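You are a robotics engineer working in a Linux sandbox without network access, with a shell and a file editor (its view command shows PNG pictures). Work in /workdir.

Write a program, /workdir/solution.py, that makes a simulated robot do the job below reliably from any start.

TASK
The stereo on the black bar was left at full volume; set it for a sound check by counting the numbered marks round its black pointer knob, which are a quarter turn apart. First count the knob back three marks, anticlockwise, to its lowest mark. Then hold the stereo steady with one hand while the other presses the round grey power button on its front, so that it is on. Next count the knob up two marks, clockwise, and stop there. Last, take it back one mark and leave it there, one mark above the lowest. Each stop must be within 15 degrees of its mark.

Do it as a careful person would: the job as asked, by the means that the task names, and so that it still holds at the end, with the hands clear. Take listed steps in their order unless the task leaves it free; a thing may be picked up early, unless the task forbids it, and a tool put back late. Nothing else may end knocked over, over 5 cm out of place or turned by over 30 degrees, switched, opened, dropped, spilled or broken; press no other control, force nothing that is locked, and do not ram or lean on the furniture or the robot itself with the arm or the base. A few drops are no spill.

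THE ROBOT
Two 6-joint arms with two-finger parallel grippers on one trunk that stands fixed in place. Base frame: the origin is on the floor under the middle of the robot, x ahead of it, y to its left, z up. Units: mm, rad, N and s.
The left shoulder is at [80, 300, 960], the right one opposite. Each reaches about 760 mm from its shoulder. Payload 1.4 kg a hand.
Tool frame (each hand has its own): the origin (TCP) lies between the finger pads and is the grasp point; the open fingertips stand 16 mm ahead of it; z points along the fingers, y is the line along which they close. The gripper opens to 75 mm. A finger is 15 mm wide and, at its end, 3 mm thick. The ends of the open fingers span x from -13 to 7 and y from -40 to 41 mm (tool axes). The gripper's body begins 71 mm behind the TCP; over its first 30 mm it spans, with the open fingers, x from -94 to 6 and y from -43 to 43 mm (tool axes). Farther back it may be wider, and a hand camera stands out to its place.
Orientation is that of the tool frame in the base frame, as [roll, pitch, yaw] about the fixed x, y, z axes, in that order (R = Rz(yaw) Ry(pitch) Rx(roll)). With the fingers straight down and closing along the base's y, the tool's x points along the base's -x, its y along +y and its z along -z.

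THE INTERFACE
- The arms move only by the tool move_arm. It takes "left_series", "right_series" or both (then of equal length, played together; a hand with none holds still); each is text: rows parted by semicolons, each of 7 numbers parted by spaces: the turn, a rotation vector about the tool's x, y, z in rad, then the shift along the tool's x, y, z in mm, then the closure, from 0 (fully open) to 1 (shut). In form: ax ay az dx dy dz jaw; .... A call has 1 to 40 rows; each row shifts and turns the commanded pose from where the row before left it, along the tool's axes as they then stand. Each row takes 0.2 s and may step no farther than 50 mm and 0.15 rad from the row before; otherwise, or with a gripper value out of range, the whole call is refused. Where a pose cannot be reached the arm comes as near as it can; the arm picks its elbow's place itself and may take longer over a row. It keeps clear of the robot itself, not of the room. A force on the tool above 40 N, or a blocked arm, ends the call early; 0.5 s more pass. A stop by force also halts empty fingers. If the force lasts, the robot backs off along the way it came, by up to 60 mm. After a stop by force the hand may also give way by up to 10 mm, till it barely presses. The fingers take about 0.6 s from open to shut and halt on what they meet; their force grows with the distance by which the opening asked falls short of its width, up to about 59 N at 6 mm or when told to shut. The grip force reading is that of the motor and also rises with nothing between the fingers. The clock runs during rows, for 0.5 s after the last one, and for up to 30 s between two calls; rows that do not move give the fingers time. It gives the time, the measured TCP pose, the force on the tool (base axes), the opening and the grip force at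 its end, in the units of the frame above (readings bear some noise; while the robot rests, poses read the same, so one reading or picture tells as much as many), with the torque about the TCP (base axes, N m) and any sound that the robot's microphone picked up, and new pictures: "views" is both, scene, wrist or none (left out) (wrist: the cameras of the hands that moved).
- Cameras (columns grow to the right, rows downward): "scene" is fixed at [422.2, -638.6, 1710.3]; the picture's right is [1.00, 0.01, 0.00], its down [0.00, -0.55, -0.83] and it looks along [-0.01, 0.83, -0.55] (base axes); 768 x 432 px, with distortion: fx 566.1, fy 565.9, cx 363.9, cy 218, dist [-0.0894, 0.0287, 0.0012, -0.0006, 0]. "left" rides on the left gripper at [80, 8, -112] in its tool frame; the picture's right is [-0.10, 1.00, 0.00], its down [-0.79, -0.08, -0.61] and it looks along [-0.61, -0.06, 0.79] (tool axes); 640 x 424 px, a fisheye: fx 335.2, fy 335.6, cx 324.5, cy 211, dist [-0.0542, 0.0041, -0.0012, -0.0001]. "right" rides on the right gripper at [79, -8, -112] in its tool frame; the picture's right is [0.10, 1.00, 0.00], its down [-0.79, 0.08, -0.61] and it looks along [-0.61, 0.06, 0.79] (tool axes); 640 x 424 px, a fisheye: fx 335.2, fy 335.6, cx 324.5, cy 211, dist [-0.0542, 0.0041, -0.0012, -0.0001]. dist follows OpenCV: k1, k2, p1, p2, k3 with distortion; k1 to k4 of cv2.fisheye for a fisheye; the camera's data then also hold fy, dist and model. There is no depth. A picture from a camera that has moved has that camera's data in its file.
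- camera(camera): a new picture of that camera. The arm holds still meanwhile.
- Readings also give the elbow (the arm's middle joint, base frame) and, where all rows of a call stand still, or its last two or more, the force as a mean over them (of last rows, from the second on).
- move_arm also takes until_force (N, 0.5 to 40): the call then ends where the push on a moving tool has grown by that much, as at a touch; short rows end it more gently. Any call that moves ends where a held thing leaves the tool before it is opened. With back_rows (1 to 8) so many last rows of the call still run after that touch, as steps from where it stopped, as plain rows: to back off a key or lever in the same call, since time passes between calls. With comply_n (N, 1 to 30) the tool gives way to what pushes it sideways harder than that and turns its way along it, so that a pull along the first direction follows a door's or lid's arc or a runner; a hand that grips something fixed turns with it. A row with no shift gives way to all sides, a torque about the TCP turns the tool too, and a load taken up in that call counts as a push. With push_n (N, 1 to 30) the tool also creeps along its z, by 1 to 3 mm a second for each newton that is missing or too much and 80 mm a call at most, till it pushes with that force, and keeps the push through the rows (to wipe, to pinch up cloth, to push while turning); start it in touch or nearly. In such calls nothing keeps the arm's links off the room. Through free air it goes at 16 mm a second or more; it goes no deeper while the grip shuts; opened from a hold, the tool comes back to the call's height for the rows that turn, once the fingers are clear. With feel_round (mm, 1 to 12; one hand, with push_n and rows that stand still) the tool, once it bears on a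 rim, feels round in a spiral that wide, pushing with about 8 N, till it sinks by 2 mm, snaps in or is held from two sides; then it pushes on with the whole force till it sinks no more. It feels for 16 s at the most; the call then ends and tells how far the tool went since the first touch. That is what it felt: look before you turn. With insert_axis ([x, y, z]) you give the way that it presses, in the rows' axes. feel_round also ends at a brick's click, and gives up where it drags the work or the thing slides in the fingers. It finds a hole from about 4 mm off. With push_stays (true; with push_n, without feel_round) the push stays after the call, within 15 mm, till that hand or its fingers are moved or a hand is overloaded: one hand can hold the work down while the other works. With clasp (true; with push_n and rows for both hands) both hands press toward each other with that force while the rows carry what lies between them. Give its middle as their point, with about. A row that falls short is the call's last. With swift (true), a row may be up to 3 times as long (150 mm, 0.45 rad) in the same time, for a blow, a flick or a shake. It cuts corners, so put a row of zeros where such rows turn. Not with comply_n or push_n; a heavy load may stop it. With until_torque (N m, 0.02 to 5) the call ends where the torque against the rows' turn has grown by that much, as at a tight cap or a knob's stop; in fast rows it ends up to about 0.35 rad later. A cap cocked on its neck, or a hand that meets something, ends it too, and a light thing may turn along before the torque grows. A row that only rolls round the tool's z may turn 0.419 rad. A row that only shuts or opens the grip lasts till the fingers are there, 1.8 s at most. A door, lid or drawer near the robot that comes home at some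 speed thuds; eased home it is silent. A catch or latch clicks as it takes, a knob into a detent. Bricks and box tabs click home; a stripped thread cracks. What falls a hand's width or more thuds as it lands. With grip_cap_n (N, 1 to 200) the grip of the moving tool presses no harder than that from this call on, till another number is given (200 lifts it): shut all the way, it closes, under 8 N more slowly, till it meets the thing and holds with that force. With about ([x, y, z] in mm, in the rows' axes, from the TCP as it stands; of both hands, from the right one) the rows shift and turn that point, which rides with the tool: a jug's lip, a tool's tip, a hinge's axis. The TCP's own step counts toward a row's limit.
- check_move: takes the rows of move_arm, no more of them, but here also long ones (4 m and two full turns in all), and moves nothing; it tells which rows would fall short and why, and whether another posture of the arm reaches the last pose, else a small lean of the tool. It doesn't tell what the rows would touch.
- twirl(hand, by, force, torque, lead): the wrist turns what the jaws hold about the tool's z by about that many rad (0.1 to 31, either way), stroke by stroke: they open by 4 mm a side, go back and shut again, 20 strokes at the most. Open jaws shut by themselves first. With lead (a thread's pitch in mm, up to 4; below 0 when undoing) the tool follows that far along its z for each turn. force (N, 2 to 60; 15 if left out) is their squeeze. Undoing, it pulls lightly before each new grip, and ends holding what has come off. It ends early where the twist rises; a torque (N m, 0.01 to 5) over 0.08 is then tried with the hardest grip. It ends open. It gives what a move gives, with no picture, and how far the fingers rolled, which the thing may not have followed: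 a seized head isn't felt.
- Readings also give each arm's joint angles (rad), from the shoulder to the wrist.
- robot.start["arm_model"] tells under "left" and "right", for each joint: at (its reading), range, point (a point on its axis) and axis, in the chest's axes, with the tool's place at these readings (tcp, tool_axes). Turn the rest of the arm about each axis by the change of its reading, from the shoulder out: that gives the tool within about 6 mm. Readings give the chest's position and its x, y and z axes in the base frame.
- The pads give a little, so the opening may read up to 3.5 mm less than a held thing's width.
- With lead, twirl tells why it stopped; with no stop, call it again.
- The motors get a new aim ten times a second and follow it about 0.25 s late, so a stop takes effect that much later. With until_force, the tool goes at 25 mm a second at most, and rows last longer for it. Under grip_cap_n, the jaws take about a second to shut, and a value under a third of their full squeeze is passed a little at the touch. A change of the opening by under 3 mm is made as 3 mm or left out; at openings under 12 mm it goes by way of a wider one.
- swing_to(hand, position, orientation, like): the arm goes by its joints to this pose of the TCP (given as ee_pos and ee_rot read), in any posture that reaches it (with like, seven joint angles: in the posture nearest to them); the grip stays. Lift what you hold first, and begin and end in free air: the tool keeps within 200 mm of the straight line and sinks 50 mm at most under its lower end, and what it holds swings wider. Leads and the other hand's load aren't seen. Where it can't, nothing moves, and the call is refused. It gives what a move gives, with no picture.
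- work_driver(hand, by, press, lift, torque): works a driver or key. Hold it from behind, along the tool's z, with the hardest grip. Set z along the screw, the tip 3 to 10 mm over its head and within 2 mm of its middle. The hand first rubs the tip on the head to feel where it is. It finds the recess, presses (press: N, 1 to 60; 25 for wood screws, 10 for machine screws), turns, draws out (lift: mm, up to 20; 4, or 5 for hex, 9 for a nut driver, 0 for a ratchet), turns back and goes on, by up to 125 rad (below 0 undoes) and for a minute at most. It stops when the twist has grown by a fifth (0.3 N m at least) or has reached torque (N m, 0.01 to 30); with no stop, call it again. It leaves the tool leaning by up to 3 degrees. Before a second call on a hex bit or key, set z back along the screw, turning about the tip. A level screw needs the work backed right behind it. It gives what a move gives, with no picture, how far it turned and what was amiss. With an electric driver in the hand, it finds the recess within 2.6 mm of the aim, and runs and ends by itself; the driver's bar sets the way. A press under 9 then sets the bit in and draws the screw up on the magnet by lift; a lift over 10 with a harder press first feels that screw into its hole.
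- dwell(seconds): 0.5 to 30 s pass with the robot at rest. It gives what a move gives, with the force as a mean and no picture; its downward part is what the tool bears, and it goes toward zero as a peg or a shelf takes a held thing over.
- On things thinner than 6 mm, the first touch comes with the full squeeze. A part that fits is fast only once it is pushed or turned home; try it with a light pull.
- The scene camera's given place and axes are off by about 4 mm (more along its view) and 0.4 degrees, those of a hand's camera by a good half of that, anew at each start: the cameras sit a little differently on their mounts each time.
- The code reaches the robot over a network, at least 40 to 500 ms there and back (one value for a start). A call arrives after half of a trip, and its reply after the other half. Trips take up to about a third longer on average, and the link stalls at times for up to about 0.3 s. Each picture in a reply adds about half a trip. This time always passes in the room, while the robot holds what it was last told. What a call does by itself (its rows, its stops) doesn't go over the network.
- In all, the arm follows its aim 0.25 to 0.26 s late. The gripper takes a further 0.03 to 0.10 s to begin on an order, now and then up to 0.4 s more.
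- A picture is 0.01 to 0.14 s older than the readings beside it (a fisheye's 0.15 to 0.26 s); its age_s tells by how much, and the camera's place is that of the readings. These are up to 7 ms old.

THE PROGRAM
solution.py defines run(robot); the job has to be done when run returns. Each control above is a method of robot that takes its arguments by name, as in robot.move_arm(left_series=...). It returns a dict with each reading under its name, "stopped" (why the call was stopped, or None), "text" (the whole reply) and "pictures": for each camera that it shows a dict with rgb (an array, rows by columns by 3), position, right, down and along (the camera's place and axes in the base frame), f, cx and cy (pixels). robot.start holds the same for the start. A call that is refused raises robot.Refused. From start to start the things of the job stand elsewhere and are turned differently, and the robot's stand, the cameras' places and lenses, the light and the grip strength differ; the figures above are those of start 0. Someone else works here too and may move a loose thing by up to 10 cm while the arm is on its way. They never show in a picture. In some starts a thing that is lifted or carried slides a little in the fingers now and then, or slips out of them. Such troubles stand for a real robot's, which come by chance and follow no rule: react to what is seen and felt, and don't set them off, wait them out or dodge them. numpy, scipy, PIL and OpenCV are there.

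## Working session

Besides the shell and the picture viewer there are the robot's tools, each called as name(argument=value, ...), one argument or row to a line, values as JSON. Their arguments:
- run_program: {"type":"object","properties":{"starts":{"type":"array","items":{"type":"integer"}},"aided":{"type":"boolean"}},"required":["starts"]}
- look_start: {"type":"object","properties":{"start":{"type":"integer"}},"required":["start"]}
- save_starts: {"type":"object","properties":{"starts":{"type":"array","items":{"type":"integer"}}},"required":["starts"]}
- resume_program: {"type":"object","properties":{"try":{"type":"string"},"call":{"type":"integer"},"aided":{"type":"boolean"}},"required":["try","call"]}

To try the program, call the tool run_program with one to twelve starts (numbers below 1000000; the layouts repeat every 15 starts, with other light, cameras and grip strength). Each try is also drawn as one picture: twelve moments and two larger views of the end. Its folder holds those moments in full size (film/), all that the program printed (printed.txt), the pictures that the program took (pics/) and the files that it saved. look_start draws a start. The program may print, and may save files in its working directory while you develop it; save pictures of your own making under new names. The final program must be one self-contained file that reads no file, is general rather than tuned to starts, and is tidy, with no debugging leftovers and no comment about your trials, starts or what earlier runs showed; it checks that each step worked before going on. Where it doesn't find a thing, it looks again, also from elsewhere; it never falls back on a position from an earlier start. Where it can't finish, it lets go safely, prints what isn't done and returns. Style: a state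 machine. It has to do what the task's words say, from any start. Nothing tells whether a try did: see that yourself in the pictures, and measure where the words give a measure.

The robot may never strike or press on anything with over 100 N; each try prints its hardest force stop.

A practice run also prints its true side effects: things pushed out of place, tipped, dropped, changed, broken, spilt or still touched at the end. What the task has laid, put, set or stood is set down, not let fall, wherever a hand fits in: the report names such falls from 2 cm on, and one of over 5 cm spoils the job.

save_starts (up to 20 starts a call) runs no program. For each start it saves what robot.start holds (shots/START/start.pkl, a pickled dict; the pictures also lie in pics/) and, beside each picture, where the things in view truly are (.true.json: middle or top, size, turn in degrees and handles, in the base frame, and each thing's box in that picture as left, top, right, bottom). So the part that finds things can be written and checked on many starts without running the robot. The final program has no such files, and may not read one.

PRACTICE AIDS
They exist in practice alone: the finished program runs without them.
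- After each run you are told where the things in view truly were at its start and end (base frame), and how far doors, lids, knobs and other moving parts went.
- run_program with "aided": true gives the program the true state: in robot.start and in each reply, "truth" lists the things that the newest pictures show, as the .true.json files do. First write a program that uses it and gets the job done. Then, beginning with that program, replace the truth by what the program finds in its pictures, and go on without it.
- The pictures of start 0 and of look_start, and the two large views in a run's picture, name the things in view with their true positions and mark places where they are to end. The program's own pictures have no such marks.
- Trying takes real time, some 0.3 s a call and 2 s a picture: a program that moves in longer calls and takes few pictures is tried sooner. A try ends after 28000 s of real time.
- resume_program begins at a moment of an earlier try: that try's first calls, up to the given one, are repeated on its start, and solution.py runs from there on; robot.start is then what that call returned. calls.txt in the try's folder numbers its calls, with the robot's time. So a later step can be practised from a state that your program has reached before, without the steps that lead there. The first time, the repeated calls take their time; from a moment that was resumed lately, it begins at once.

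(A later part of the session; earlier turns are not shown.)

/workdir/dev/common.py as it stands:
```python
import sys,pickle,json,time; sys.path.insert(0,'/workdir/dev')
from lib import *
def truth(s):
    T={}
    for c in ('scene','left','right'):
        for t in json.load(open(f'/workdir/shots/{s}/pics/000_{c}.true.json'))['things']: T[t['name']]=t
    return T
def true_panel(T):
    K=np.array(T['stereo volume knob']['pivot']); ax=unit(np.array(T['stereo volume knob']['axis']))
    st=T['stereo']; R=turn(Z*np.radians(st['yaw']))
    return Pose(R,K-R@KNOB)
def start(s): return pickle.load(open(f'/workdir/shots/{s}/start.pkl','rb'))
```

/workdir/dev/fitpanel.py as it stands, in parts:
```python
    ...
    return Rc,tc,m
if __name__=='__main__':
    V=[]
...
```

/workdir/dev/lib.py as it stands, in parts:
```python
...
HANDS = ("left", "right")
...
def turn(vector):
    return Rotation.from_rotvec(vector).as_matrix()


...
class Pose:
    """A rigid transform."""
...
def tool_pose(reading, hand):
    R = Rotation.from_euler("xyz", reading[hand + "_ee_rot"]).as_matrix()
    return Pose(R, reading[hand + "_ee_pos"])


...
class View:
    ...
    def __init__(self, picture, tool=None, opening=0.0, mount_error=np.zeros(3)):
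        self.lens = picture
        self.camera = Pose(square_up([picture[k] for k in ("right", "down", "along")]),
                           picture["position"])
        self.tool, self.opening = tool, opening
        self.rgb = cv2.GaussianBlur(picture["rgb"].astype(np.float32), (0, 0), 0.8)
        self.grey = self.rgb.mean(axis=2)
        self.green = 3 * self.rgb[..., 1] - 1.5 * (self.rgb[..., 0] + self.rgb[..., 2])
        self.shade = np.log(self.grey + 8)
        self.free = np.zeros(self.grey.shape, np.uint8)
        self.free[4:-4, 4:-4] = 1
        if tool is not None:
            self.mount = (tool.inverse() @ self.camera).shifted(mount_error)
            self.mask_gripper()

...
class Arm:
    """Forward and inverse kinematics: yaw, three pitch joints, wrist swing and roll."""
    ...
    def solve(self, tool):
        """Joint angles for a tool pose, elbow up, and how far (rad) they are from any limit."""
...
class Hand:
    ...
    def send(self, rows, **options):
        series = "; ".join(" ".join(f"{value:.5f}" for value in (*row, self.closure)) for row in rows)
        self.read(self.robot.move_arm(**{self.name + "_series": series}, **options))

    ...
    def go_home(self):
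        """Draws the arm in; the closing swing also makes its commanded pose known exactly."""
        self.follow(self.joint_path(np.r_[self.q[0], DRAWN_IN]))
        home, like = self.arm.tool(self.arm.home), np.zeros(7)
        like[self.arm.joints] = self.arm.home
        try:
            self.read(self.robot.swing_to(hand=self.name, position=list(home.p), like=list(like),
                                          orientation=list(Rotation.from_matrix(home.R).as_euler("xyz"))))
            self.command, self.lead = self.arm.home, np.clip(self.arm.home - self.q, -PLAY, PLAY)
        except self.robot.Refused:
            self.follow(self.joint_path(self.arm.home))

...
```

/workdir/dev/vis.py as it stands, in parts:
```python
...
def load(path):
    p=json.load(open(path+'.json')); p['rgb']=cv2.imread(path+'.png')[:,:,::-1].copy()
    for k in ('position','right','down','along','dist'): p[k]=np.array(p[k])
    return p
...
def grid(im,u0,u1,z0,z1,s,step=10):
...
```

View /workdir/runs/007_start4/film.png

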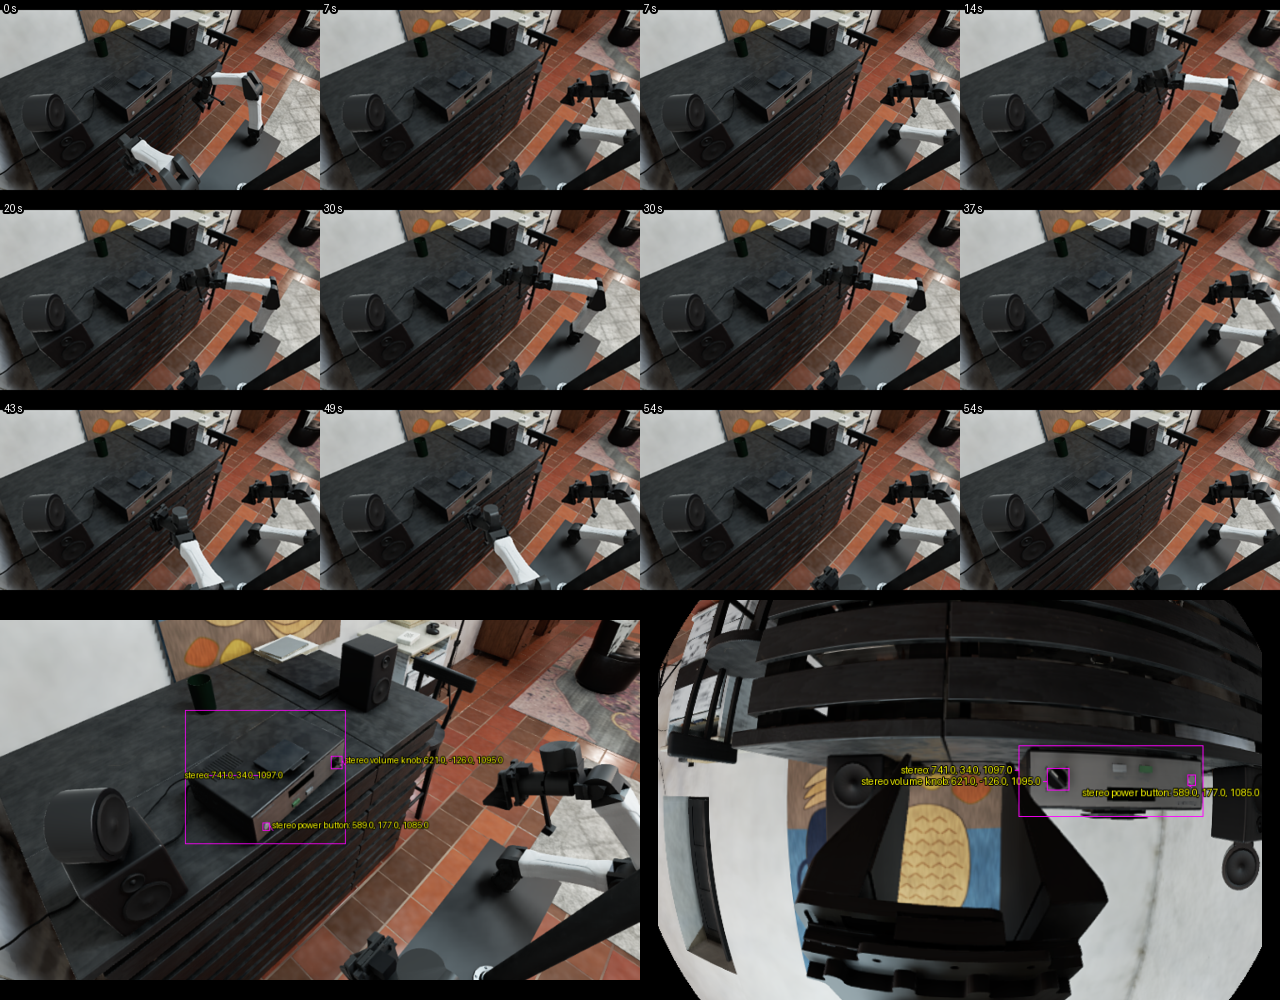

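run_program(
  starts=[15,16,17,18,20,21,22,23,24,25,26,27],
)

```text
start 15: the program ran to its end; ended at 56 s after 21 calls; force stops 0; side effects: none; picture: runs/008_start15/film.png
truly, at the start (base frame, mm): stereo volume knob middle [637.0, 9.0, 1095.0], turned to 270.0 degrees (shut 0.0, open 270.0); stereo middle [627.0, 209.0, 1097.0], turned -44.0 degrees; stereo power button middle [419.0, 222.0, 1085.0], slid to -0.0 (shut 0.0, open 3.0); stereo play button middle [506.0, 139.0, 1070.0], slid to -0.0 (shut 0.0, open 3.0); loudspeaker middle [262.0, 544.0, 1135.0], turned -45.0 degrees; stereo rewind button middle [549.0, 98.0, 1070.0], slid to -0.0 (shut 0.0, open 3.0); stereo cord middle [346.0, 622.0, 1042.0]; stereo tape lid middle [589.0, 168.0, 1167.0], turned to -0.0 degrees (shut 0.0, open 100.0); speaker lead middle [508.0, 573.0, 1039.0]; round speaker middle [255.0, 537.0, 1305.0], turned 5.0 degrees
truly, at the end (base frame, mm): stereo volume knob middle [637.0, 9.0, 1095.0], turned to 270.0 degrees (shut 0.0, open 270.0); stereo middle [627.0, 209.0, 1097.0], turned -44.0 degrees; stereo power button middle [419.0, 222.0, 1085.0], slid to -0.0 (shut 0.0, open 3.0); loudspeaker middle [262.0, 544.0, 1135.0], turned -45.0 degrees; round speaker middle [255.0, 537.0, 1305.0], turned 5.0 degrees; stereo play button middle [506.0, 139.0, 1070.0], slid to -0.0 (shut 0.0, open 3.0); stereo cord middle [346.0, 622.0, 1042.0]; stereo rewind button middle [549.0, 98.0, 1070.0], slid to -0.0 (shut 0.0, open 3.0); stereo tape lid middle [589.0, 168.0, 1167.0], turned to -0.0 degrees (shut 0.0, open 100.0); speaker lead middle [508.0, 573.0, 1039.0]
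truly, parts that move: stereo volume knob turns from 0 (shut) to 270 (open) degrees: 270 at the start, 270 to 270 on the way, 270 at the end; stereo power button slides from 0 (shut) to 3 (open) mm: -0 at the start, -0 to -0 on the way, -0 at the end; stereo play button slides from 0 (shut) to 3 (open) mm: -0 at the start, -0 to -0 on the way, -0 at the end; stereo rewind button slides from 0 (shut) to 3 (open) mm: -0 at the start, -0 to -0 on the way, -0 at the end; stereo tape lid turns from 0 (shut) to 100 (open) degrees: -0 at the start, -0 to -0 on the way, -0 at the end
left home err [-3.8 -0.7 -1.9 -2.8 -2.9 -1.2]
right home err [ 5.2 -1.9  1.7  1.8  4.3  4.7]
panel [ 538.9  110.6 1104. ] -43.629508249412375 (array([0., 1., 0.]), np.float64(16.0))
knob right arrive [ 6.   0.3 -4.6 -4.3  3.3 -4.2]
   err [-7.2 -4.3 18.7] [ 1.9  0.1 -0.2] 195 0.97
      dq [-8.8  2.6 -1.5  9.9 -9.2  0.3]
   err [ 3.6 -1.6 -1.7] [ 0.2  0.3 -0. ] 190 0.98
      dq [ 2.5 -0.1  1.5 -4.2  9.3  3.6]
   err [ 2.6  0.  -0.1] [ 0.1 -0.  -0.6] 188 0.99
hold left arrive [ 8.9  1.2  2.7 -3.5 -4.1 -1.2]
   err [ 1.4 -9.2  6.2] [-2.6 -2.6  1.6] 176 0.85
      dq [-7.2 -1.7  1.9  4.5  2.8  2.4]
   err [-2.3  2.6 -0.4] [0.1 0.1 0.7] 175 0.87
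press right arrive [ 3.9  1.  -2.8  5.  -5.4  8.5]
   err [-12.2  -7.5  15. ] [1.7 1.6 0.9] 143 0.89
      dq [ -9.6  -1.1   1.7   2.6  -5.6 -16. ]
   err [ 6.2  0.2 -1. ] [-0.1 -0.5 -0.6] 148 0.87
      dq [ 3.7  2.8  0.8 -0.4  3.7  4.5]
   err [ 1.1  0.4 -1.9] [-0.2 -0.3  0. ] 147 0.9

start 16: the program ran to its end; ended at 56 s after 21 calls; force stops 0; side effects: none; picture: runs/008_start16/film.png
truly, at the start (base frame, mm): stereo volume knob middle [657.0, -76.0, 1095.0], turned to 270.0 degrees (shut 0.0, open 270.0); stereo middle [775.0, 86.0, 1097.0], turned -83.0 degrees; stereo power button middle [622.0, 227.0, 1085.0], slid to -0.0 (shut 0.0, open 3.0); stereo play button middle [637.0, 108.0, 1070.0], slid to -0.0 (shut 0.0, open 3.0); stereo rewind button middle [645.0, 49.0, 1070.0], slid to -0.0 (shut 0.0, open 3.0)
truly, at the end (base frame, mm): stereo volume knob middle [657.0, -76.0, 1095.0], turned to 270.0 degrees (shut 0.0, open 270.0); stereo middle [775.0, 86.0, 1097.0], turned -83.0 degrees; stereo power button middle [622.0, 227.0, 1085.0], slid to -0.0 (shut 0.0, open 3.0)
truly, parts that move: stereo volume knob turns from 0 (shut) to 270 (open) degrees: 270 at the start, 270 to 270 on the way, 270 at the end; stereo power button slides from 0 (shut) to 3 (open) mm: -0 at the start, -0 to -0 on the way, -0 at the end; stereo play button slides from 0 (shut) to 3 (open) mm: -0 at the start, -0 to -0 on the way, -0 at the end; stereo rewind button slides from 0 (shut) to 3 (open) mm: -0 at the start, -0 to -0 on the way, -0 at the end; stereo tape lid turns from 0 (shut) to 100 (open) degrees: -0 at the start, -0 to -0 on the way, -0 at the end
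left home err [-4.3  1.6  3.8  1.2 -3.2  2.4]
right home err [-6.4 -2.5  9.5 -0.4 -7.4 -1.8]
panel [ 643.9   65.9 1100.7] -82.77156242540784 (array([0.1, 1. , 0. ]), np.float64(-20.0))
knob right arrive [13.7  5.2 -2.2  0.8  3.4  5.1]
   err [-9.9 -8.8 12.5] [ 2.9 -3.1  2.6] 189 0.96
      dq [-12.1   1.5  -3.1  -2.4  -7.   -3. ]
   err [ 5.6  2.  -0.2] [-0.1  0.2 -0.1] 184 0.98
      dq [ 2.2 -2.3  5.1 -1.1 11.3  1.9]
   err [ 3.4  0.3 -0.4] [ 0.1 -0.1 -0.8] 183 0.97
hold right arrive [  4.8   4.1  -5.8   7.5  -6.  -20.2]
   err [ -4.4 -12.5  17.2] [ 2.7 -5.1  1. ] 112 0.97
      dq [-7.4  0.3 -2.6  1.6 -1.   5.5]
   err [ 3.5  0.8 -1. ] [ 0.2  0.3 -0.2] 129 0.97
press left arrive [ 4.3  1.8 -3.8  4.4 -6.7 -1.2]
   err [10.5 -8.3  9.7] [ 1.  -1.3 -1. ] 174 0.87
      dq [ -6.4  -1.2   4.  -12.1   0.6  -3.5]
   err [-3.9  1.7  1.3] [ 0.5 -0.1  0.4] 160 0.84
      dq [-1.8  0.6  0.8  3.4 -2.8  7.7]
   err [-2.6  0.7 -1.5] [-0.4 -0.3  0.3] 160 0.86

start 17: the program ran to its end; ended at 50 s after 21 calls; force stops 0; side effects: none; picture: runs/008_start17/film.png
truly, at the start (base frame, mm): stereo volume knob middle [546.0, -206.0, 1094.0], turned to 270.0 degrees (shut 0.0, open 270.0); stereo middle [682.0, -59.0, 1097.0], turned -89.0 degrees; stereo power button middle [546.0, 98.0, 1080.0], slid to -0.0 (shut 0.0, open 3.0); stereo rewind button middle [549.0, -82.0, 1067.0], slid to -0.0 (shut 0.0, open 3.0); stereo play button middle [548.0, -22.0, 1066.0], slid to -0.0 (shut 0.0, open 3.0); loudspeaker middle [670.0, 500.0, 1135.0], turned -90.0 degrees; stereo tape lid middle [625.0, -59.0, 1165.0], turned to -0.0 degrees (shut 0.0, open 100.0)
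truly, at the end (base frame, mm): stereo volume knob middle [546.0, -206.0, 1094.0], turned to 270.0 degrees (shut 0.0, open 270.0); stereo middle [682.0, -59.0, 1097.0], turned -89.0 degrees; stereo power button middle [546.0, 98.0, 1080.0], slid to -0.0 (shut 0.0, open 3.0); stereo rewind button middle [549.0, -82.0, 1067.0], slid to -0.0 (shut 0.0, open 3.0); stereo play button middle [548.0, -22.0, 1066.0], slid to -0.0 (shut 0.0, open 3.0)
truly, parts that move: stereo volume knob turns from 0 (shut) to 270 (open) degrees: 270 at the start, 270 to 270 on the way, 270 at the end; stereo power button slides from 0 (shut) to 3 (open) mm: -0 at the start, -0 to -0 on the way, -0 at the end; stereo rewind button slides from 0 (shut) to 3 (open) mm: -0 at the start, -0 to -0 on the way, -0 at the end; stereo play button slides from 0 (shut) to 3 (open) mm: -0 at the start, -0 to -0 on the way, -0 at the end; stereo tape lid turns from 0 (shut) to 100 (open) degrees: -0 at the start, -0 to -0 on the way, -0 at the end
left home err [ 2.2 -1.3  4.4  1.5  0.4  6.9]
right home err [ 4.7 -1.8  9.  -2.6  2.3  0.7]
panel [ 554.1  -60.2 1090.4] -88.98649947653351 (array([0., 1., 0.]), np.float64(28.0))
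knob right arrive [ 4.8  3.7  6.   3.1 -1.5  4.2]
   err [-9.1 -6.9  9.5] [2.6 0.3 0.9] 185 0.96
      dq [-4.7  1.2 -4.8 -4.4  2.8  0.1]
   err [2.8 2.  1.1] [ 0.5 -0.1 -0.4] 180 0.97
      dq [ 1.1 -1.1  2.6 -6.4 -4.  -2.5]
   err [0.7 0.7 0.2] [0.2 0.1 0.1] 178 0.95
hold right arrive [ -4.1   4.8  -4.1   3.5 -12.3  -6.7]
   err [-5.  -3.4 12.3] [ 2.8 -0.2  1.2] 161 0.94
      dq [-5.7 -2.  -0.4 -1.6 -2.  -5.4]
   err [2.1 0.8 1.4] [ 0.5 -0.1  0.1] 171 0.93
press left arrive [ 4.3  0.2 10.8 -2.9 -3.1  0.2]
   err [ 3.8 -8.2 -1.1] [-0.1 -0.5  0.9] 152 0.8
      dq [ -4.7   5.8 -11.3  -1.9   1.4  -5.3]
   err [-0.8  3.2  2.6] [0.4 0.1 0.2] 164 0.87
      dq [  0.5 -10.1  14.3   5.   -2.8   8. ]
   err [-3.3 -2.  -3. ] [-0.5 -0.1  0.3] 156 0.84

start 18: the program ran to its end; ended at 56 s after 21 calls; force stops 0; side effects: none; picture: runs/008_start18/film.png
truly, at the start (base frame, mm): stereo volume knob middle [624.0, -262.0, 1095.0], turned to 270.0 degrees (shut 0.0, open 270.0); stereo middle [754.0, -110.0, 1097.0], turned -87.0 degrees; stereo power button middle [612.0, 43.0, 1085.0], slid to -0.0 (shut 0.0, open 3.0); stereo rewind button middle [621.0, -137.0, 1070.0], slid to -0.0 (shut 0.0, open 3.0); stereo play button middle [618.0, -77.0, 1070.0], slid to -0.0 (shut 0.0, open 3.0); loudspeaker middle [720.0, 450.0, 1135.0], turned -90.0 degrees
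truly, at the end (base frame, mm): stereo volume knob middle [624.0, -262.0, 1095.0], turned to 270.0 degrees (shut 0.0, open 270.0); stereo middle [754.0, -110.0, 1097.0], turned -87.0 degrees; stereo power button middle [612.0, 43.0, 1085.0], slid to -0.0 (shut 0.0, open 3.0); stereo rewind button middle [621.0, -137.0, 1070.0], slid to -0.0 (shut 0.0, open 3.0)
truly, parts that move: stereo volume knob turns from 0 (shut) to 270 (open) degrees: 270 at the start, 270 to 270 on the way, 270 at the end; stereo power button slides from 0 (shut) to 3 (open) mm: -0 at the start, -0 to -0 on the way, -0 at the end; stereo rewind button slides from 0 (shut) to 3 (open) mm: -0 at the start, -0 to -0 on the way, -0 at the end; stereo play button slides from 0 (shut) to 3 (open) mm: -0 at the start, -0 to -0 on the way, -0 at the end; stereo tape lid turns from 0 (shut) to 100 (open) degrees: -0 at the start, -0 to -0 on the way, -0 at the end
left home err [-4.7 -2.7  0.5  8.7 -2.8 -3.4]
right home err [ 1.6 -4.5  4.   3.1 -2.7 -1.1]
panel [ 621.1 -118.2 1101. ] -87.37896827150227 (array([0.1, 1. , 0. ]), np.float64(4.0))
knob right arrive [  6.8   7.1 -14.1   8.6   8.4   8.9]
   err [ -0.9   5.  -11.1] [-4.3 -5.  -0.3] 164 0.96
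      dq [-6.5 -8.6 15.3 -3.7 -9.3 -8.6]
   err [ 2.2 -2.1 -5.1] [-0.  -0.2 -0.2] 182 0.97
      dq [ 2.1  2.7 -8.2  4.1 -1.9  3.8]
   err [1.4 0.4 3.2] [ 0.   0.2 -0.1] 182 0.97
hold right arrive [ 6.8  4.8 -0.2 -4.7  9.9 11.4]
   err [ -0.3   7.6 -14.8] [-4.5 -4.7 -1.1] 169 0.92
      dq [-4.7 -5.6  0.8 13.7 -6.4 -9.4]
   err [ 2.4 -2.3 -3.6] [-0.3 -0.3 -0.2] 156 0.92
press left arrive [ 3.9 -2.   5.4 -1.9 -3.7  4.3]
   err [ 0.5  0.6 -1.2] [-0.7  2.4 -0.7] 167 0.89
      dq [-2.4 -0.7 14.8 -9.8  2.5 -7. ]
   err [-1.1 -0.5 -5.4] [-0.2  0.6  0. ] 163 0.88
      dq [ -1.   -0.  -16.6  15.4  -1.8   3.1]
   err [0.3 0.2 4.6] [ 0.  -0.3  0. ] 170 0.89

start 20: the program ran to its end; ended at 52 s after 21 calls; force stops 0; side effects: none; picture: runs/008_start20/film.png
truly, at the start (base frame, mm): stereo volume knob middle [563.0, -249.0, 1095.0], turned to 270.0 degrees (shut 0.0, open 270.0); stereo middle [714.0, -118.0, 1097.0], turned -95.0 degrees; stereo power button middle [596.0, 54.0, 1085.0], slid to -0.0 (shut 0.0, open 3.0); stereo rewind button middle [579.0, -125.0, 1070.0], slid to -0.0 (shut 0.0, open 3.0); stereo play button middle [585.0, -66.0, 1070.0], slid to -0.0 (shut 0.0, open 3.0); loudspeaker middle [670.0, 400.0, 1135.0], turned -90.0 degrees; stereo tape lid middle [659.0, -113.0, 1167.0], turned to -0.0 degrees (shut 0.0, open 100.0)
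truly, at the end (base frame, mm): stereo volume knob middle [563.0, -249.0, 1095.0], turned to 270.0 degrees (shut 0.0, open 270.0); stereo middle [714.0, -118.0, 1097.0], turned -95.0 degrees; stereo power button middle [596.0, 54.0, 1085.0], slid to -0.0 (shut 0.0, open 3.0); stereo rewind button middle [579.0, -125.0, 1070.0], slid to -0.0 (shut 0.0, open 3.0); stereo play button middle [585.0, -66.0, 1070.0], slid to -0.0 (shut 0.0, open 3.0)
truly, parts that move: stereo volume knob turns from 0 (shut) to 270 (open) degrees: 270 at the start, 270 to 270 on the way, 270 at the end; stereo power button slides from 0 (shut) to 3 (open) mm: -0 at the start, -0 to -0 on the way, -0 at the end; stereo rewind button slides from 0 (shut) to 3 (open) mm: -0 at the start, -0 to -0 on the way, -0 at the end; stereo play button slides from 0 (shut) to 3 (open) mm: -0 at the start, -0 to -0 on the way, -0 at the end; stereo tape lid turns from 0 (shut) to 100 (open) degrees: -0 at the start, -0 to -0 on the way, -0 at the end
left home err [ 8.5 -1.6  7.1 -0.9 10.8  7.2]
right home err [-11.1  -1.3   6.7  -0.8  -6.6  -3. ]
panel [ 576.9 -115.7 1104. ] -95.83151318382853 (array([-0.1,  1. ,  0. ]), np.float64(-40.0))
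knob right arrive [  9.2   7.7 -11.1   4.4   3.5   0.3]
   err [ 10.    3.1 -12.3] [-5.2 -0.8  0.2] 159 0.9
      dq [ -4.3 -12.4  11.9   5.7  -8.5   3.8]
   err [ 2.1 -2.4 -2.9] [-0.  -0.   0.1] 169 0.88
      dq [ 3.9  6.7 -1.6 -3.4  8.7 -0.5]
   err [-0.1  1.1  0.3] [-0.1 -0.3 -0.2] 168 0.89
hold right arrive [  0.5   6.6 -10.    0.6   6.9   9.5]
   err [ 13.5   4.7 -10.7] [-5.2 -0.3 -0.6] 182 0.92
      dq [-1.3 -6.2  8.4  9.2 -3.9 -4.1]
   err [ 2.1 -1.4 -4.5] [-0.6 -0.6  0.3] 176 0.93
press left arrive [ -0.9   1.3  -0.6   5.6 -10.2   2.2]
   err [12.5 -1.9  0.1] [-0.6 -1.1 -0.6] 152 0.8
      dq [-4.9 -2.3  7.8 -3.1 -3.6 -0.9]
   err [-2.4  0.3 -1.4] [-0.4 -0.   0.1] 155 0.82
      dq [ 0.4 -1.3  0.4  1.6 11.9 -2.8]
   err [-4.6  0.7  0.3] [0.2 0.3 0.8] 159 0.85

start 21: the program ran to its end; ended at 58 s after 21 calls; force stops 0; side effects: none; picture: runs/008_start21/film.png
truly, at the start (base frame, mm): stereo volume knob middle [523.0, -126.0, 1095.0], turned to 270.0 degrees (shut 0.0, open 270.0); stereo middle [722.0, -142.0, 1097.0], turned -141.0 degrees; stereo power button middle [763.0, 62.0, 1085.0], slid to -0.0 (shut 0.0, open 3.0); loudspeaker middle [424.0, -636.0, 1152.0], turned -135.0 degrees; speaker lead middle [597.0, -552.0, 1039.0]; stereo rewind button middle [623.0, -50.0, 1070.0], slid to -0.0 (shut 0.0, open 3.0); taped carton middle [389.0, -601.0, 750.0], turned -45.0 degrees
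truly, at the end (base frame, mm): stereo volume knob middle [523.0, -126.0, 1095.0], turned to 270.0 degrees (shut 0.0, open 270.0); stereo middle [722.0, -142.0, 1097.0], turned -141.0 degrees; stereo power button middle [763.0, 62.0, 1085.0], slid to -0.0 (shut 0.0, open 3.0); loudspeaker middle [424.0, -636.0, 1152.0], turned -135.0 degrees
truly, parts that move: stereo volume knob turns from 0 (shut) to 270 (open) degrees: 270 at the start, 270 to 270 on the way, 270 at the end; stereo power button slides from 0 (shut) to 3 (open) mm: -0 at the start, -0 to -0 on the way, -0 at the end; stereo rewind button slides from 0 (shut) to 3 (open) mm: -0 at the start, -0 to -0 on the way, -0 at the end; stereo play button slides from 0 (shut) to 3 (open) mm: -0 at the start, -0 to -0 on the way, -0 at the end; stereo tape lid turns from 0 (shut) to 100 (open) degrees: -0 at the start, -0 to -0 on the way, -0 at the end
left home err [ -5.1 -11.5   7.3  -2.1  -1.6  -1.2]
right home err [ 7.1 -4.5  0.1 -1.   7.3  3.6]
panel [ 645.8  -45.6 1093.3] -141.1662533557707 (array([-0.1,  1. ,  0. ]), np.float64(-4.0))
knob left arrive [  8.4   8.8 -14.    3.3   2.9  -2.2]
   err [9.5 3.8 6.1] [ 2.   1.4 -2. ] 157 0.95
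      dq [-9.3 -2.6  2.7 -1.1 -3.6  1.4]
   err [-3.7 -1.2  0.6] [ 0.4 -0.   0.2] 167 0.94
      dq [ 1.2 -2.1  4.5  1.   3.1  3.6]
   err [-2.8 -0.7 -1.9] [ 0.1 -0.3  0.6] 167 0.95
hold right arrive [ -4.6   9.7 -23.    8.  -10.2   4.4]
   err [-6.6 15.3 -7.7] [ 3.7 -5.4  1.6] 172 0.87
      dq [-1.5 -2.9 17.4 -0.4  3.  -6.4]
   err [ 2.6  2.8 -5.8] [ 0.5 -1.1 -0.2] 182 0.9
press left arrive [-12.   -5.5   8.2  -3.1 -30.6 -22.7]
   err [ 4.4 -7.6  5.9] [ 0.4  3.4 -2.1] 113 0.88
      dq [-4.9  0.5 -5.2  7.  -3.5  5.8]
   err [-4.4 -3.   0.4] [ 0.  -0.3  0.2] 109 0.87
      dq [ -0.8  -1.3   6.7 -11.   -0.5  -1.5]
   err [-0.4 -0.1  1.2] [0.4 0.3 0.1] 107 0.86

start 22: the program ran to its end; ended at 55 s after 21 calls; force stops 0; side effects: none; picture: runs/008_start22/film.png
truly, at the start (base frame, mm): stereo volume knob middle [483.0, -106.0, 1095.0], turned to 270.0 degrees (shut 0.0, open 270.0); stereo middle [629.0, 31.0, 1097.0], turned -93.0 degrees; stereo power button middle [504.0, 198.0, 1085.0], slid to -0.0 (shut 0.0, open 3.0); loudspeaker middle [470.0, 500.0, 1135.0], turned -90.0 degrees; stereo play button middle [498.0, 78.0, 1070.0], slid to -0.0 (shut 0.0, open 3.0); stereo rewind button middle [494.0, 18.0, 1070.0], slid to -0.0 (shut 0.0, open 3.0); round speaker middle [460.0, 500.0, 1305.0], turned -40.0 degrees; stereo tape lid middle [574.0, 34.0, 1167.0], turned to -0.0 degrees (shut 0.0, open 100.0); speaker lead middle [712.0, 358.0, 1039.0]; loudspeaker middle [649.0, -550.0, 1152.0], turned -90.0 degrees
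truly, at the end (base frame, mm): stereo volume knob middle [483.0, -106.0, 1095.0], turned to 270.0 degrees (shut 0.0, open 270.0); stereo middle [629.0, 31.0, 1097.0], turned -93.0 degrees; stereo power button middle [504.0, 198.0, 1085.0], slid to -0.0 (shut 0.0, open 3.0); loudspeaker middle [470.0, 500.0, 1135.0], turned -90.0 degrees; stereo play button middle [498.0, 78.0, 1070.0], slid to -0.0 (shut 0.0, open 3.0); round speaker middle [460.0, 500.0, 1305.0], turned -40.0 degrees; stereo rewind button middle [494.0, 18.0, 1070.0], slid to -0.0 (shut 0.0, open 3.0); stereo tape lid middle [574.0, 34.0, 1167.0], turned to -0.0 degrees (shut 0.0, open 100.0)
truly, parts that move: stereo volume knob turns from 0 (shut) to 270 (open) degrees: 270 at the start, 270 to 270 on the way, 270 at the end; stereo power button slides from 0 (shut) to 3 (open) mm: -0 at the start, -0 to -0 on the way, -0 at the end; stereo play button slides from 0 (shut) to 3 (open) mm: -0 at the start, -0 to -0 on the way, -0 at the end; stereo rewind button slides from 0 (shut) to 3 (open) mm: -0 at the start, -0 to -0 on the way, -0 at the end; stereo tape lid turns from 0 (shut) to 100 (open) degrees: -0 at the start, -0 to -0 on the way, -0 at the end
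left home err [ 4.  -1.2  2.6  3.2  3.7  7.3]
right home err [ 1.  -4.1  6.6  2.   2.8  2.2]
panel [ 498.9   42.  1095.5] -93.00369016765033 (array([-0.1,  1. ,  0. ]), np.float64(-120.0))
knob right arrive [ 2.5  3.8  7.8  6.7 -2.5  5.4]
   err [ -0.5   8.2 -20.8] [-0.7 -3.1  2. ] 137 0.78
      dq [ -0.5 -10.3  -5.  -11.9   1.7  -3.6]
   err [ 0.2 -0.2  9.5] [-0.2  1.1 -0.2] 177 0.93
      dq [-1.1 11.7  5.2 -3.1  0.8 -5.8]
   err [-0.4  1.8 -5.2] [-0.3 -0.9 -0. ] 173 0.9
hold right arrive [-3.9  7.6 -5.1  2.5 -0.2  4.6]
   err [ -0.    8.  -13.4] [-2.7 -1.6  1. ] 183 0.92
      dq [-0.5 -6.2  4.9  5.3 -2.2  3.9]
   err [ 1.3 -1.6 -1.4] [-0.  -0.1  0. ] 173 0.94
press left arrive [ 3.9  5.4  5.9  1.3 -3.7  0.6]
   err [-0.4 -4.4 -3.5] [ 0.6 -2.1 -0.5] 167 0.89
      dq [-4.5  1.3 -6.2  4.1  5.8 -2.1]
   err [-3.9  1.2  1.1] [0.1 0.2 0.9] 162 0.89
      dq [-2.2 -0.2  7.8 -3.8 -5.5 -5.5]
   err [-0.7 -0.1 -2.7] [-0.4  0.3 -0.2] 164 0.9

start 23: the program ran to its end; ended at 55 s after 21 calls; force stops 0; side effects: none; picture: runs/008_start23/film.png
truly, at the start (base frame, mm): stereo volume knob middle [520.0, -138.0, 1095.0], turned to 270.0 degrees (shut 0.0, open 270.0); stereo middle [719.0, -152.0, 1097.0], turned -141.0 degrees; stereo power button middle [758.0, 53.0, 1085.0], slid to -0.0 (shut 0.0, open 3.0); loudspeaker middle [424.0, -636.0, 1152.0], turned -135.0 degrees; speaker lead middle [602.0, -557.0, 1039.0]; stereo rewind button middle [619.0, -61.0, 1070.0], slid to -0.0 (shut 0.0, open 3.0); taped carton middle [389.0, -601.0, 750.0], turned -45.0 degrees; stereo tape lid middle [684.0, -109.0, 1167.0], turned to -0.0 degrees (shut 0.0, open 100.0)
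truly, at the end (base frame, mm): stereo volume knob middle [520.0, -138.0, 1095.0], turned to 270.0 degrees (shut 0.0, open 270.0); stereo middle [719.0, -152.0, 1097.0], turned -141.0 degrees; stereo power button middle [758.0, 53.0, 1085.0], slid to -0.0 (shut 0.0, open 3.0); loudspeaker middle [424.0, -636.0, 1152.0], turned -135.0 degrees
truly, parts that move: stereo volume knob turns from 0 (shut) to 270 (open) degrees: 270 at the start, 270 to 270 on the way, 270 at the end; stereo power button slides from 0 (shut) to 3 (open) mm: -0 at the start, -0 to -0 on the way, -0 at the end; stereo rewind button slides from 0 (shut) to 3 (open) mm: -0 at the start, -0 to -0 on the way, -0 at the end; stereo tape lid turns from 0 (shut) to 100 (open) degrees: -0 at the start, -0 to -0 on the way, -0 at the end; stereo play button slides from 0 (shut) to 3 (open) mm: -0 at the start, -0 to -0 on the way, -0 at the end
left home err [ -7.1  -6.3   9.3  -4.4 -12.3  -3.7]
right home err [-10.9  -4.2  -5.3   2.1  -9.7  -6. ]
panel [ 638.4  -56.1 1097.5] -140.60864113078807 (array([-0.1,  1. ,  0. ]), np.float64(-8.0))
knob left arrive [  8.4   5.8 -10.6  13.7   4.4  -2.2]
   err [ 6.1  0.9 -8.8] [-1.9  3.  -0. ] 159 0.96
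      dq [ -7.4  -1.9  18.5 -11.    2.9   4. ]
   err [-4.3 -0.6 -7. ] [-0.1 -0.2  0.8] 164 0.94
      dq [  1.4  -1.5 -10.6   3.   -4.8  -1.4]
   err [-1.6  0.1  5.7] [ 0.4 -0.  -0.1] 171 0.96
hold right arrive [12.5  0.6  0.7 -3.3  0.4  2.7]
   err [ 0.9 -8.6 11.2] [1.8 2.1 1.2] 166 0.94
      dq [-6.1  4.1 -7.3  6.7  0.1 -0.5]
   err [ 0.2  2.7 -0.2] [-0.1 -0.2 -0.3] 179 0.91
press left arrive [ 6.7  1.2 -2.1  1.4  0.4 -6.8]
   err [  7.7   7.4 -10. ] [-1.9  1.4  1.3] 104 0.89
      dq [-7.8  5.5 -7.2 -1.7  0.   6.9]
   err [-4.7 -1.2 -2.8] [-0.1 -0.5  0.6] 108 0.88
      dq [ 1.5 -4.5 14.9 -0.1 -5.  -2.5]
   err [-0.3 -2.2 -2.1] [-0.3 -0.1 -0.3] 111 0.89

start 24: the program ran to its end; ended at 60 s after 21 calls; force stops 0; side effects: none; picture: runs/008_start24/film.png
truly, at the start (base frame, mm): stereo volume knob middle [673.0, 52.0, 1095.0], turned to 270.0 degrees (shut 0.0, open 270.0); stereo middle [663.0, 252.0, 1097.0], turned -44.0 degrees; stereo power button middle [455.0, 266.0, 1085.0], slid to -0.0 (shut 0.0, open 3.0); stereo play button middle [542.0, 183.0, 1070.0], slid to -0.0 (shut 0.0, open 3.0); stereo rewind button middle [585.0, 141.0, 1070.0], slid to -0.0 (shut 0.0, open 3.0); enamel cup middle [599.0, 448.0, 655.0], turned 41.0 degrees; bar gate door middle [449.0, 331.0, 494.0], turned to 0.0 degrees (shut 0.0, open 88.0); stereo tape lid middle [625.0, 212.0, 1167.0], turned to -0.0 degrees (shut 0.0, open 100.0); loudspeaker middle [262.0, 615.0, 1135.0], turned -45.0 degrees
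truly, at the end (base frame, mm): stereo volume knob middle [673.0, 52.0, 1095.0], turned to 270.0 degrees (shut 0.0, open 270.0); stereo middle [663.0, 252.0, 1097.0], turned -44.0 degrees; stereo power button middle [455.0, 266.0, 1085.0], slid to -0.0 (shut 0.0, open 3.0); stereo play button middle [542.0, 183.0, 1070.0], slid to -0.0 (shut 0.0, open 3.0); loudspeaker middle [262.0, 615.0, 1135.0], turned -45.0 degrees; round speaker middle [255.0, 608.0, 1305.0], turned 5.0 degrees; stereo rewind button middle [585.0, 141.0, 1070.0], slid to -0.0 (shut 0.0, open 3.0); stereo tape lid middle [625.0, 212.0, 1167.0], turned to -0.0 degrees (shut 0.0, open 100.0); stereo cord middle [369.0, 684.0, 1044.0]
truly, parts that move: stereo volume knob turns from 0 (shut) to 270 (open) degrees: 270 at the start, 270 to 270 on the way, 270 at the end; stereo power button slides from 0 (shut) to 3 (open) mm: -0 at the start, -0 to -0 on the way, -0 at the end; stereo play button slides from 0 (shut) to 3 (open) mm: -0 at the start, -0 to -0 on the way, -0 at the end; stereo rewind button slides from 0 (shut) to 3 (open) mm: -0 at the start, -0 to -0 on the way, -0 at the end; bar gate door turns from 0 (shut) to 88 (open) degrees: 0 at the start, 0 to 0 on the way, 0 at the end; stereo tape lid turns from 0 (shut) to 100 (open) degrees: -0 at the start, -0 to -0 on the way, -0 at the end
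left home err [ 1.7 -0.9 -4.1 -1.4 -0.3  3.2]
right home err [ 4.4 -4.3  4.2  2.7  2.6  1. ]
panel [ 571.5  153.8 1104.3] -43.88321191035554 (array([0., 1., 0.]), np.float64(6.0))
knob right arrive [ 6.1 -1.8  0.2  1.4 -0.9 -5.5]
   err [ -9.  -13.3  10.8] [ 1.8 -3.2  0.7] 199 0.96
      dq [ -6.6  -0.4   7.4 -10.3   7.1   7.6]
   err [ 4.1 -1.4 -1.3] [ 0.1  0.3 -0.6] 178 0.93
      dq [  1.8   4.  -12.9  12.1  -4.8  -4.3]
   err [2.2 0.3 0.8] [-0.2 -0.1  0. ] 182 0.95
hold left arrive [ 4.9  1.6  6.3 -3.6  4.1  0.3]
   err [ 1.8 -5.9  7.7] [-0.8 -1.2  0.1] 164 0.8
      dq [-3.2 -4.1 -1.5  7.6  0.7 -3.6]
   err [-2.2 -0.1  0.7] [ 0.1  0.2 -0. ] 154 0.77
press right arrive [ 6.5 -2.1  3.2  1.8 -3.2 10.3]
   err [-11.  -14.7   7.9] [ 1.3 -1.7  1.4] 152 0.93
      dq [-8.2 -0.3 -4.   2.6 -0.1 -7.6]
   err [5.2 0.7 0.9] [ 0.2 -0.4 -0.5] 147 0.86
      dq [ 0.6 -1.4  1.5  0.9  0.1 -2.4]
   err [ 3.3  0.2 -0.1] [ 0.  -0.1 -0.2] 147 0.89

start 25: the program ran to its end; ended at 53 s after 21 calls; force stops 0; side effects: none; picture: runs/008_start25/film.png
truly, at the start (base frame, mm): stereo volume knob middle [479.0, -105.0, 1095.0], turned to 270.0 degrees (shut 0.0, open 270.0); stereo middle [596.0, 58.0, 1097.0], turned -82.0 degrees; stereo power button middle [442.0, 198.0, 1085.0], slid to -0.0 (shut 0.0, open 3.0); stereo play button middle [458.0, 79.0, 1070.0], slid to -0.0 (shut 0.0, open 3.0); stereo rewind button middle [466.0, 20.0, 1070.0], slid to -0.0 (shut 0.0, open 3.0); bar gate door middle [502.0, 266.0, 494.0], turned to 0.0 degrees (shut 0.0, open 88.0); taped carton middle [700.0, -450.0, 750.0], turned 0.0 degrees; stereo tape lid middle [541.0, 50.0, 1167.0], turned to -0.0 degrees (shut 0.0, open 100.0)
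truly, at the end (base frame, mm): stereo volume knob middle [479.0, -105.0, 1095.0], turned to 270.0 degrees (shut 0.0, open 270.0); stereo middle [596.0, 58.0, 1097.0], turned -82.0 degrees; stereo power button middle [442.0, 198.0, 1085.0], slid to -0.0 (shut 0.0, open 3.0); stereo play button middle [458.0, 79.0, 1070.0], slid to -0.0 (shut 0.0, open 3.0); stereo rewind button middle [466.0, 20.0, 1070.0], slid to -0.0 (shut 0.0, open 3.0); stereo tape lid middle [541.0, 50.0, 1167.0], turned to -0.0 degrees (shut 0.0, open 100.0)
truly, parts that move: stereo volume knob turns from 0 (shut) to 270 (open) degrees: 270 at the start, 270 to 270 on the way, 270 at the end; stereo power button slides from 0 (shut) to 3 (open) mm: -0 at the start, -0 to -0 on the way, -0 at the end; stereo play button slides from 0 (shut) to 3 (open) mm: -0 at the start, -0 to -0 on the way, -0 at the end; stereo rewind button slides from 0 (shut) to 3 (open) mm: -0 at the start, -0 to -0 on the way, -0 at the end; bar gate door turns from 0 (shut) to 88 (open) degrees: 0 at the start, 0 to 0 on the way, 0 at the end; stereo tape lid turns from 0 (shut) to 100 (open) degrees: -0 at the start, -0 to -0 on the way, -0 at the end
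left home err [12.1 -6.4 -0.6 -0.4 10.3  4.6]
right home err [ 2.  -5.5 -2.4 -0.5  2.4  5.8]
panel [ 467.7   39.6 1094.6] -81.7911448776614 (array([0.1, 1. , 0. ]), np.float64(12.0))
knob right arrive [ 3.   5.6  7.4 -1.1 -0.5  6.5]
   err [  0.3  -1.7 -13.9] [-1.5 -2.3  1.7] 169 0.97
      dq [ 1.  -9.4 -9.5  2.8  1.7 -6.2]
   err [ 0.5 -0.8  7.2] [0.4 0.  0.2] 188 0.96
      dq [ -0.2   4.7  14.6 -12.3  -1.6  -0.5]
   err [-0.5  0.9 -6. ] [-0.  -0.2  0. ] 179 0.96
hold right arrive [-5.   8.6 -3.9  1.8  0.7  3.5]
   err [ 2.4  1.8 -9.8] [-1.7 -2.4  1.3] 185 0.93
      dq [ -3.5 -11.8   1.6  -8.   -4.   -3. ]
   err [ 2.4 -0.8  4.4] [0.9 0.4 0. ] 168 0.93
press left arrive [-1.8  5.6  5.1  4.2 -7.7  7.1]
   err [ 5.5 -8.4 -0.1] [ 1.5 -1.6 -1.1] 169 0.86
      dq [ -7.4  -2.1  -4.4  -0.7  -1.2 -12.4]
   err [-2.5  1.3  2. ] [0.5 0.3 0.3] 168 0.89
      dq [ 6.1  6.  -5.1 -1.8  3.1 13.5]
   err [1.7 0.7 0.6] [ 0.1 -0.7  0.3] 166 0.88

start 26: the program ran to its end; ended at 60 s after 21 calls; force stops 0; side effects: none; picture: runs/008_start26/film.png
truly, at the start (base frame, mm): stereo volume knob middle [491.0, -260.0, 1095.0], turned to 270.0 degrees (shut 0.0, open 270.0); stereo middle [691.0, -261.0, 1097.0], turned -137.0 degrees; stereo power button middle [716.0, -54.0, 1085.0], slid to -0.0 (shut 0.0, open 3.0); stereo rewind button middle [585.0, -177.0, 1070.0], slid to -0.0 (shut 0.0, open 3.0); stereo play button middle [628.0, -136.0, 1070.0], slid to -0.0 (shut 0.0, open 3.0)
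truly, at the end (base frame, mm): stereo volume knob middle [491.0, -260.0, 1095.0], turned to 270.0 degrees (shut 0.0, open 270.0); stereo middle [691.0, -261.0, 1097.0], turned -137.0 degrees; stereo power button middle [716.0, -54.0, 1085.0], slid to -0.0 (shut 0.0, open 3.0); stereo rewind button middle [585.0, -177.0, 1070.0], slid to -0.0 (shut 0.0, open 3.0); stereo play button middle [628.0, -136.0, 1070.0], slid to -0.0 (shut 0.0, open 3.0); stereo tape lid middle [653.0, -220.0, 1167.0], turned to -0.0 degrees (shut 0.0, open 100.0)
truly, parts that move: stereo volume knob turns from 0 (shut) to 270 (open) degrees: 270 at the start, 270 to 270 on the way, 270 at the end; stereo power button slides from 0 (shut) to 3 (open) mm: -0 at the start, -0 to -0 on the way, -0 at the end; stereo rewind button slides from 0 (shut) to 3 (open) mm: -0 at the start, -0 to -0 on the way, -0 at the end; stereo play button slides from 0 (shut) to 3 (open) mm: -0 at the start, -0 to -0 on the way, -0 at the end; stereo tape lid turns from 0 (shut) to 100 (open) degrees: -0 at the start, -0 to -0 on the way, -0 at the end
left home err [ 5.5 -2.   6.6 -3.   7.7  4.1]
right home err [-0.7 -4.1 -4.8  1.5 -1.1 -0.5]
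panel [ 605.9 -174.1 1102.3] -136.8588505996543 (array([-0.,  1.,  0.]), np.float64(-14.0))
knob left arrive [ 4.8  1.5 -7.   9.   0.2  4.5]
   err [ 5.5  1.3 -7.5] [-1.3 -2.  -1. ] 162 0.93
      dq [ -0.3   5.7  10.9 -11.4  -0.8  -6.8]
   err [-0.1  0.7 -6.4] [-0.4  0.4 -0.1] 169 0.94
      dq [-1.1 -2.2 -2.8  2.1  0.1  5.1]
   err [-0.1 -0.2  2. ] [ 0.2 -0.3  0.1] 171 0.94
hold right arrive [ 2.   4.6 -7.3  1.3 -3.5 -0. ]
   err [ 0.  13.3 -0.6] [-3.1  1.3  1.2] 189 0.94
      dq [-0.4  4.8 15.4  5.8  1.4  8.8]
   err [ 0.2  0.7 -8.3] [-0.2 -1.1 -0.3] 179 0.87
press left arrive [-3.9 -0.1  2.  -0.8  1.1 -5.8]
   err [-1.7  0.5 -5.5] [-0.6 -2.5 -0.2] 119 0.88
      dq [-2.3  4.6 11.7 -2.7  3.1 -0.3]
   err [-2.5 -0.6 -9.4] [-0.7 -0.3  0.2] 122 0.9
      dq [ -1.7   0.7 -16.1   9.6   1.3  -0.4]
   err [-1.2  0.3  4.7] [0.3 0.2 0.1] 118 0.87

start 27: the program ran to its end; ended at 59 s after 21 calls; force stops 0; side effects: none; picture: runs/008_start27/film.png
truly, at the start (base frame, mm): stereo volume knob middle [517.0, -196.0, 1095.0], turned to 270.0 degrees (shut 0.0, open 270.0); stereo middle [669.0, -66.0, 1097.0], turned -96.0 degrees; stereo power button middle [553.0, 107.0, 1085.0], slid to -0.0 (shut 0.0, open 3.0); loudspeaker middle [470.0, 400.0, 1135.0], turned -90.0 degrees; round speaker middle [460.0, 400.0, 1305.0], turned -40.0 degrees; stereo play button middle [540.0, -12.0, 1070.0], slid to -0.0 (shut 0.0, open 3.0); stereo rewind button middle [534.0, -72.0, 1070.0], slid to -0.0 (shut 0.0, open 3.0); speaker lead middle [714.0, 251.0, 1039.0]
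truly, at the end (base frame, mm): stereo volume knob middle [517.0, -196.0, 1095.0], turned to 270.0 degrees (shut 0.0, open 270.0); stereo middle [669.0, -66.0, 1097.0], turned -96.0 degrees; stereo power button middle [553.0, 107.0, 1085.0], slid to -0.0 (shut 0.0, open 3.0); loudspeaker middle [470.0, 400.0, 1135.0], turned -90.0 degrees; round speaker middle [460.0, 400.0, 1305.0], turned -40.0 degrees; stereo play button middle [540.0, -12.0, 1070.0], slid to -0.0 (shut 0.0, open 3.0)
truly, parts that move: stereo volume knob turns from 0 (shut) to 270 (open) degrees: 270 at the start, 270 to 270 on the way, 270 at the end; stereo power button slides from 0 (shut) to 3 (open) mm: -0 at the start, -0 to -0 on the way, -0 at the end; stereo play button slides from 0 (shut) to 3 (open) mm: -0 at the start, -0 to -0 on the way, -0 at the end; stereo rewind button slides from 0 (shut) to 3 (open) mm: -0 at the start, -0 to -0 on the way, -0 at the end; stereo tape lid turns from 0 (shut) to 100 (open) degrees: -0 at the start, -0 to -0 on the way, -0 at the end
left home err [-4.4  0.1  3.2  3.2 -5.8 -1.2]
right home err [-0.6 -5.9  2.6  1.9 -3.  -2.4]
panel [ 540.7  -57.4 1099.7] -96.50550835798212 (array([-0.1,  1. ,  0. ]), np.float64(-162.0))
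knob right arrive [ 4.1  5.2 -2.5 -2.6 -6.3  2.4]
   err [ 1.2 -5.9 -0.9] [-1.7 -1.   2.4] 158 0.87
      dq [-1.8  0.4  5.8  3.4  6.8 -4.8]
   err [ 4.6  0.5 -3.6] [ 0.  -0.8 -0.7] 161 0.89
      dq [-4.2  3.6 -7.8  5.2 -6.4  6.8]
   err [0.5 1.3 1.2] [-0.3  0.4 -0.1] 167 0.88
hold right arrive [ 2.9  5.5 -6.1  9.4 -0.   5.9]
   err [ 3.5 -5.2 -2. ] [-1.9 -1.3  1.8] 179 0.86
      dq [-5.7 -0.3  6.3 -1.5 -3.8 -2.2]
   err [ 2.9  1.2 -2.1] [-0.1 -0.2 -0.2] 164 0.89
press left arrive [ 6.4  2.5 -1.3 -8.5 -3.7  0.6]
   err [9.9 2.2 3. ] [ 0.3  0.6 -0.9] 161 0.9
      dq [-5.6 -3.8  6.7  6.7  4.4 -0.6]
   err [-4.3 -1.3 -2.7] [-0.4  0.4  0.6] 165 0.92
      dq [-0.9  0.7 -6.3  1.2 -6.5  0.9]
   err [-1.2  1.1  2.3] [ 0.1 -0.4  0. ] 166 0.9
```

```bash
cd /workdir/dev; cat > t18.py <<'E'
from common import *
import glob
import matplotlib; matplotlib.use('Agg'); import matplotlib.pyplot as plt
np.set_printoptions(suppress=True,precision=1,linewidth=200)
def replay(f):
    L=pickle.load(open(f,'rb')); arms={h:Arm(L['start'],h) for h in HANDS}; cmd={}; q={}; out=[]
    for c in L['calls']:
        kw=c['_kw']
        if c['_call']=='swing_to':
            h=kw['hand']; cmd[h]=Pose(Rotation.from_euler('xyz',kw['orientation']).as_matrix(),kw['position']); q[h]=arms[h].solve(tool_pose(c,h))[0]
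        elif c['_call']=='move_arm':
            h='left' if 'left_series' in kw else 'right'
            if h not in cmd: continue
            path=[arms[h].solve(cmd[h])[0]]
            for row in kw[h+'_series'].split(';'):
                v=np.array(row.split(),float); cmd[h]=cmd[h]@Pose(turn(v[:3]),v[3:6]); path.append(arms[h].solve(cmd[h])[0])
            q1=arms[h].solve(tool_pose(c,h))[0]
            out.append((h,np.array(path),q[h],q1)); q[h]=q1
    return out
if __name__=='__main__':
    fig,ax=plt.subplots(6,2,figsize=(18,16))
    for i,f in enumerate(sorted(glob.glob('../runs/008_*/log.pkl'))):
        for h,path,q0,q1 in replay(f):
            for j in range(6):
                e=(path[-1]-q1)[j]*1000; d=(q1-q0)[j]*1000
                ax[j,0].plot(np.sign(d)*np.log10(1+abs(d)),e,'.',color='C%d'%(i%10))
                if abs(d)>2: ax[j,1].plot(i+0.3*(h=='right')+0.1*np.random.rand(),e,'r.' if d>0 else 'b.')
    for a in ax.flat: a.grid(); a.set_ylim(-25,25)
    plt.tight_layout(); plt.savefig('z.png',dpi=80)
E
python3 t18.py
```

```text
Traceback (most recent call last):
  File "/workdir/dev/t18.py", line 3, in <module>
    import matplotlib; matplotlib.use('Agg'); import matplotlib.pyplot as plt
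    ^^^^^^^^^^^^^^^^^
ModuleNotFoundError: No module named 'matplotlib'
```

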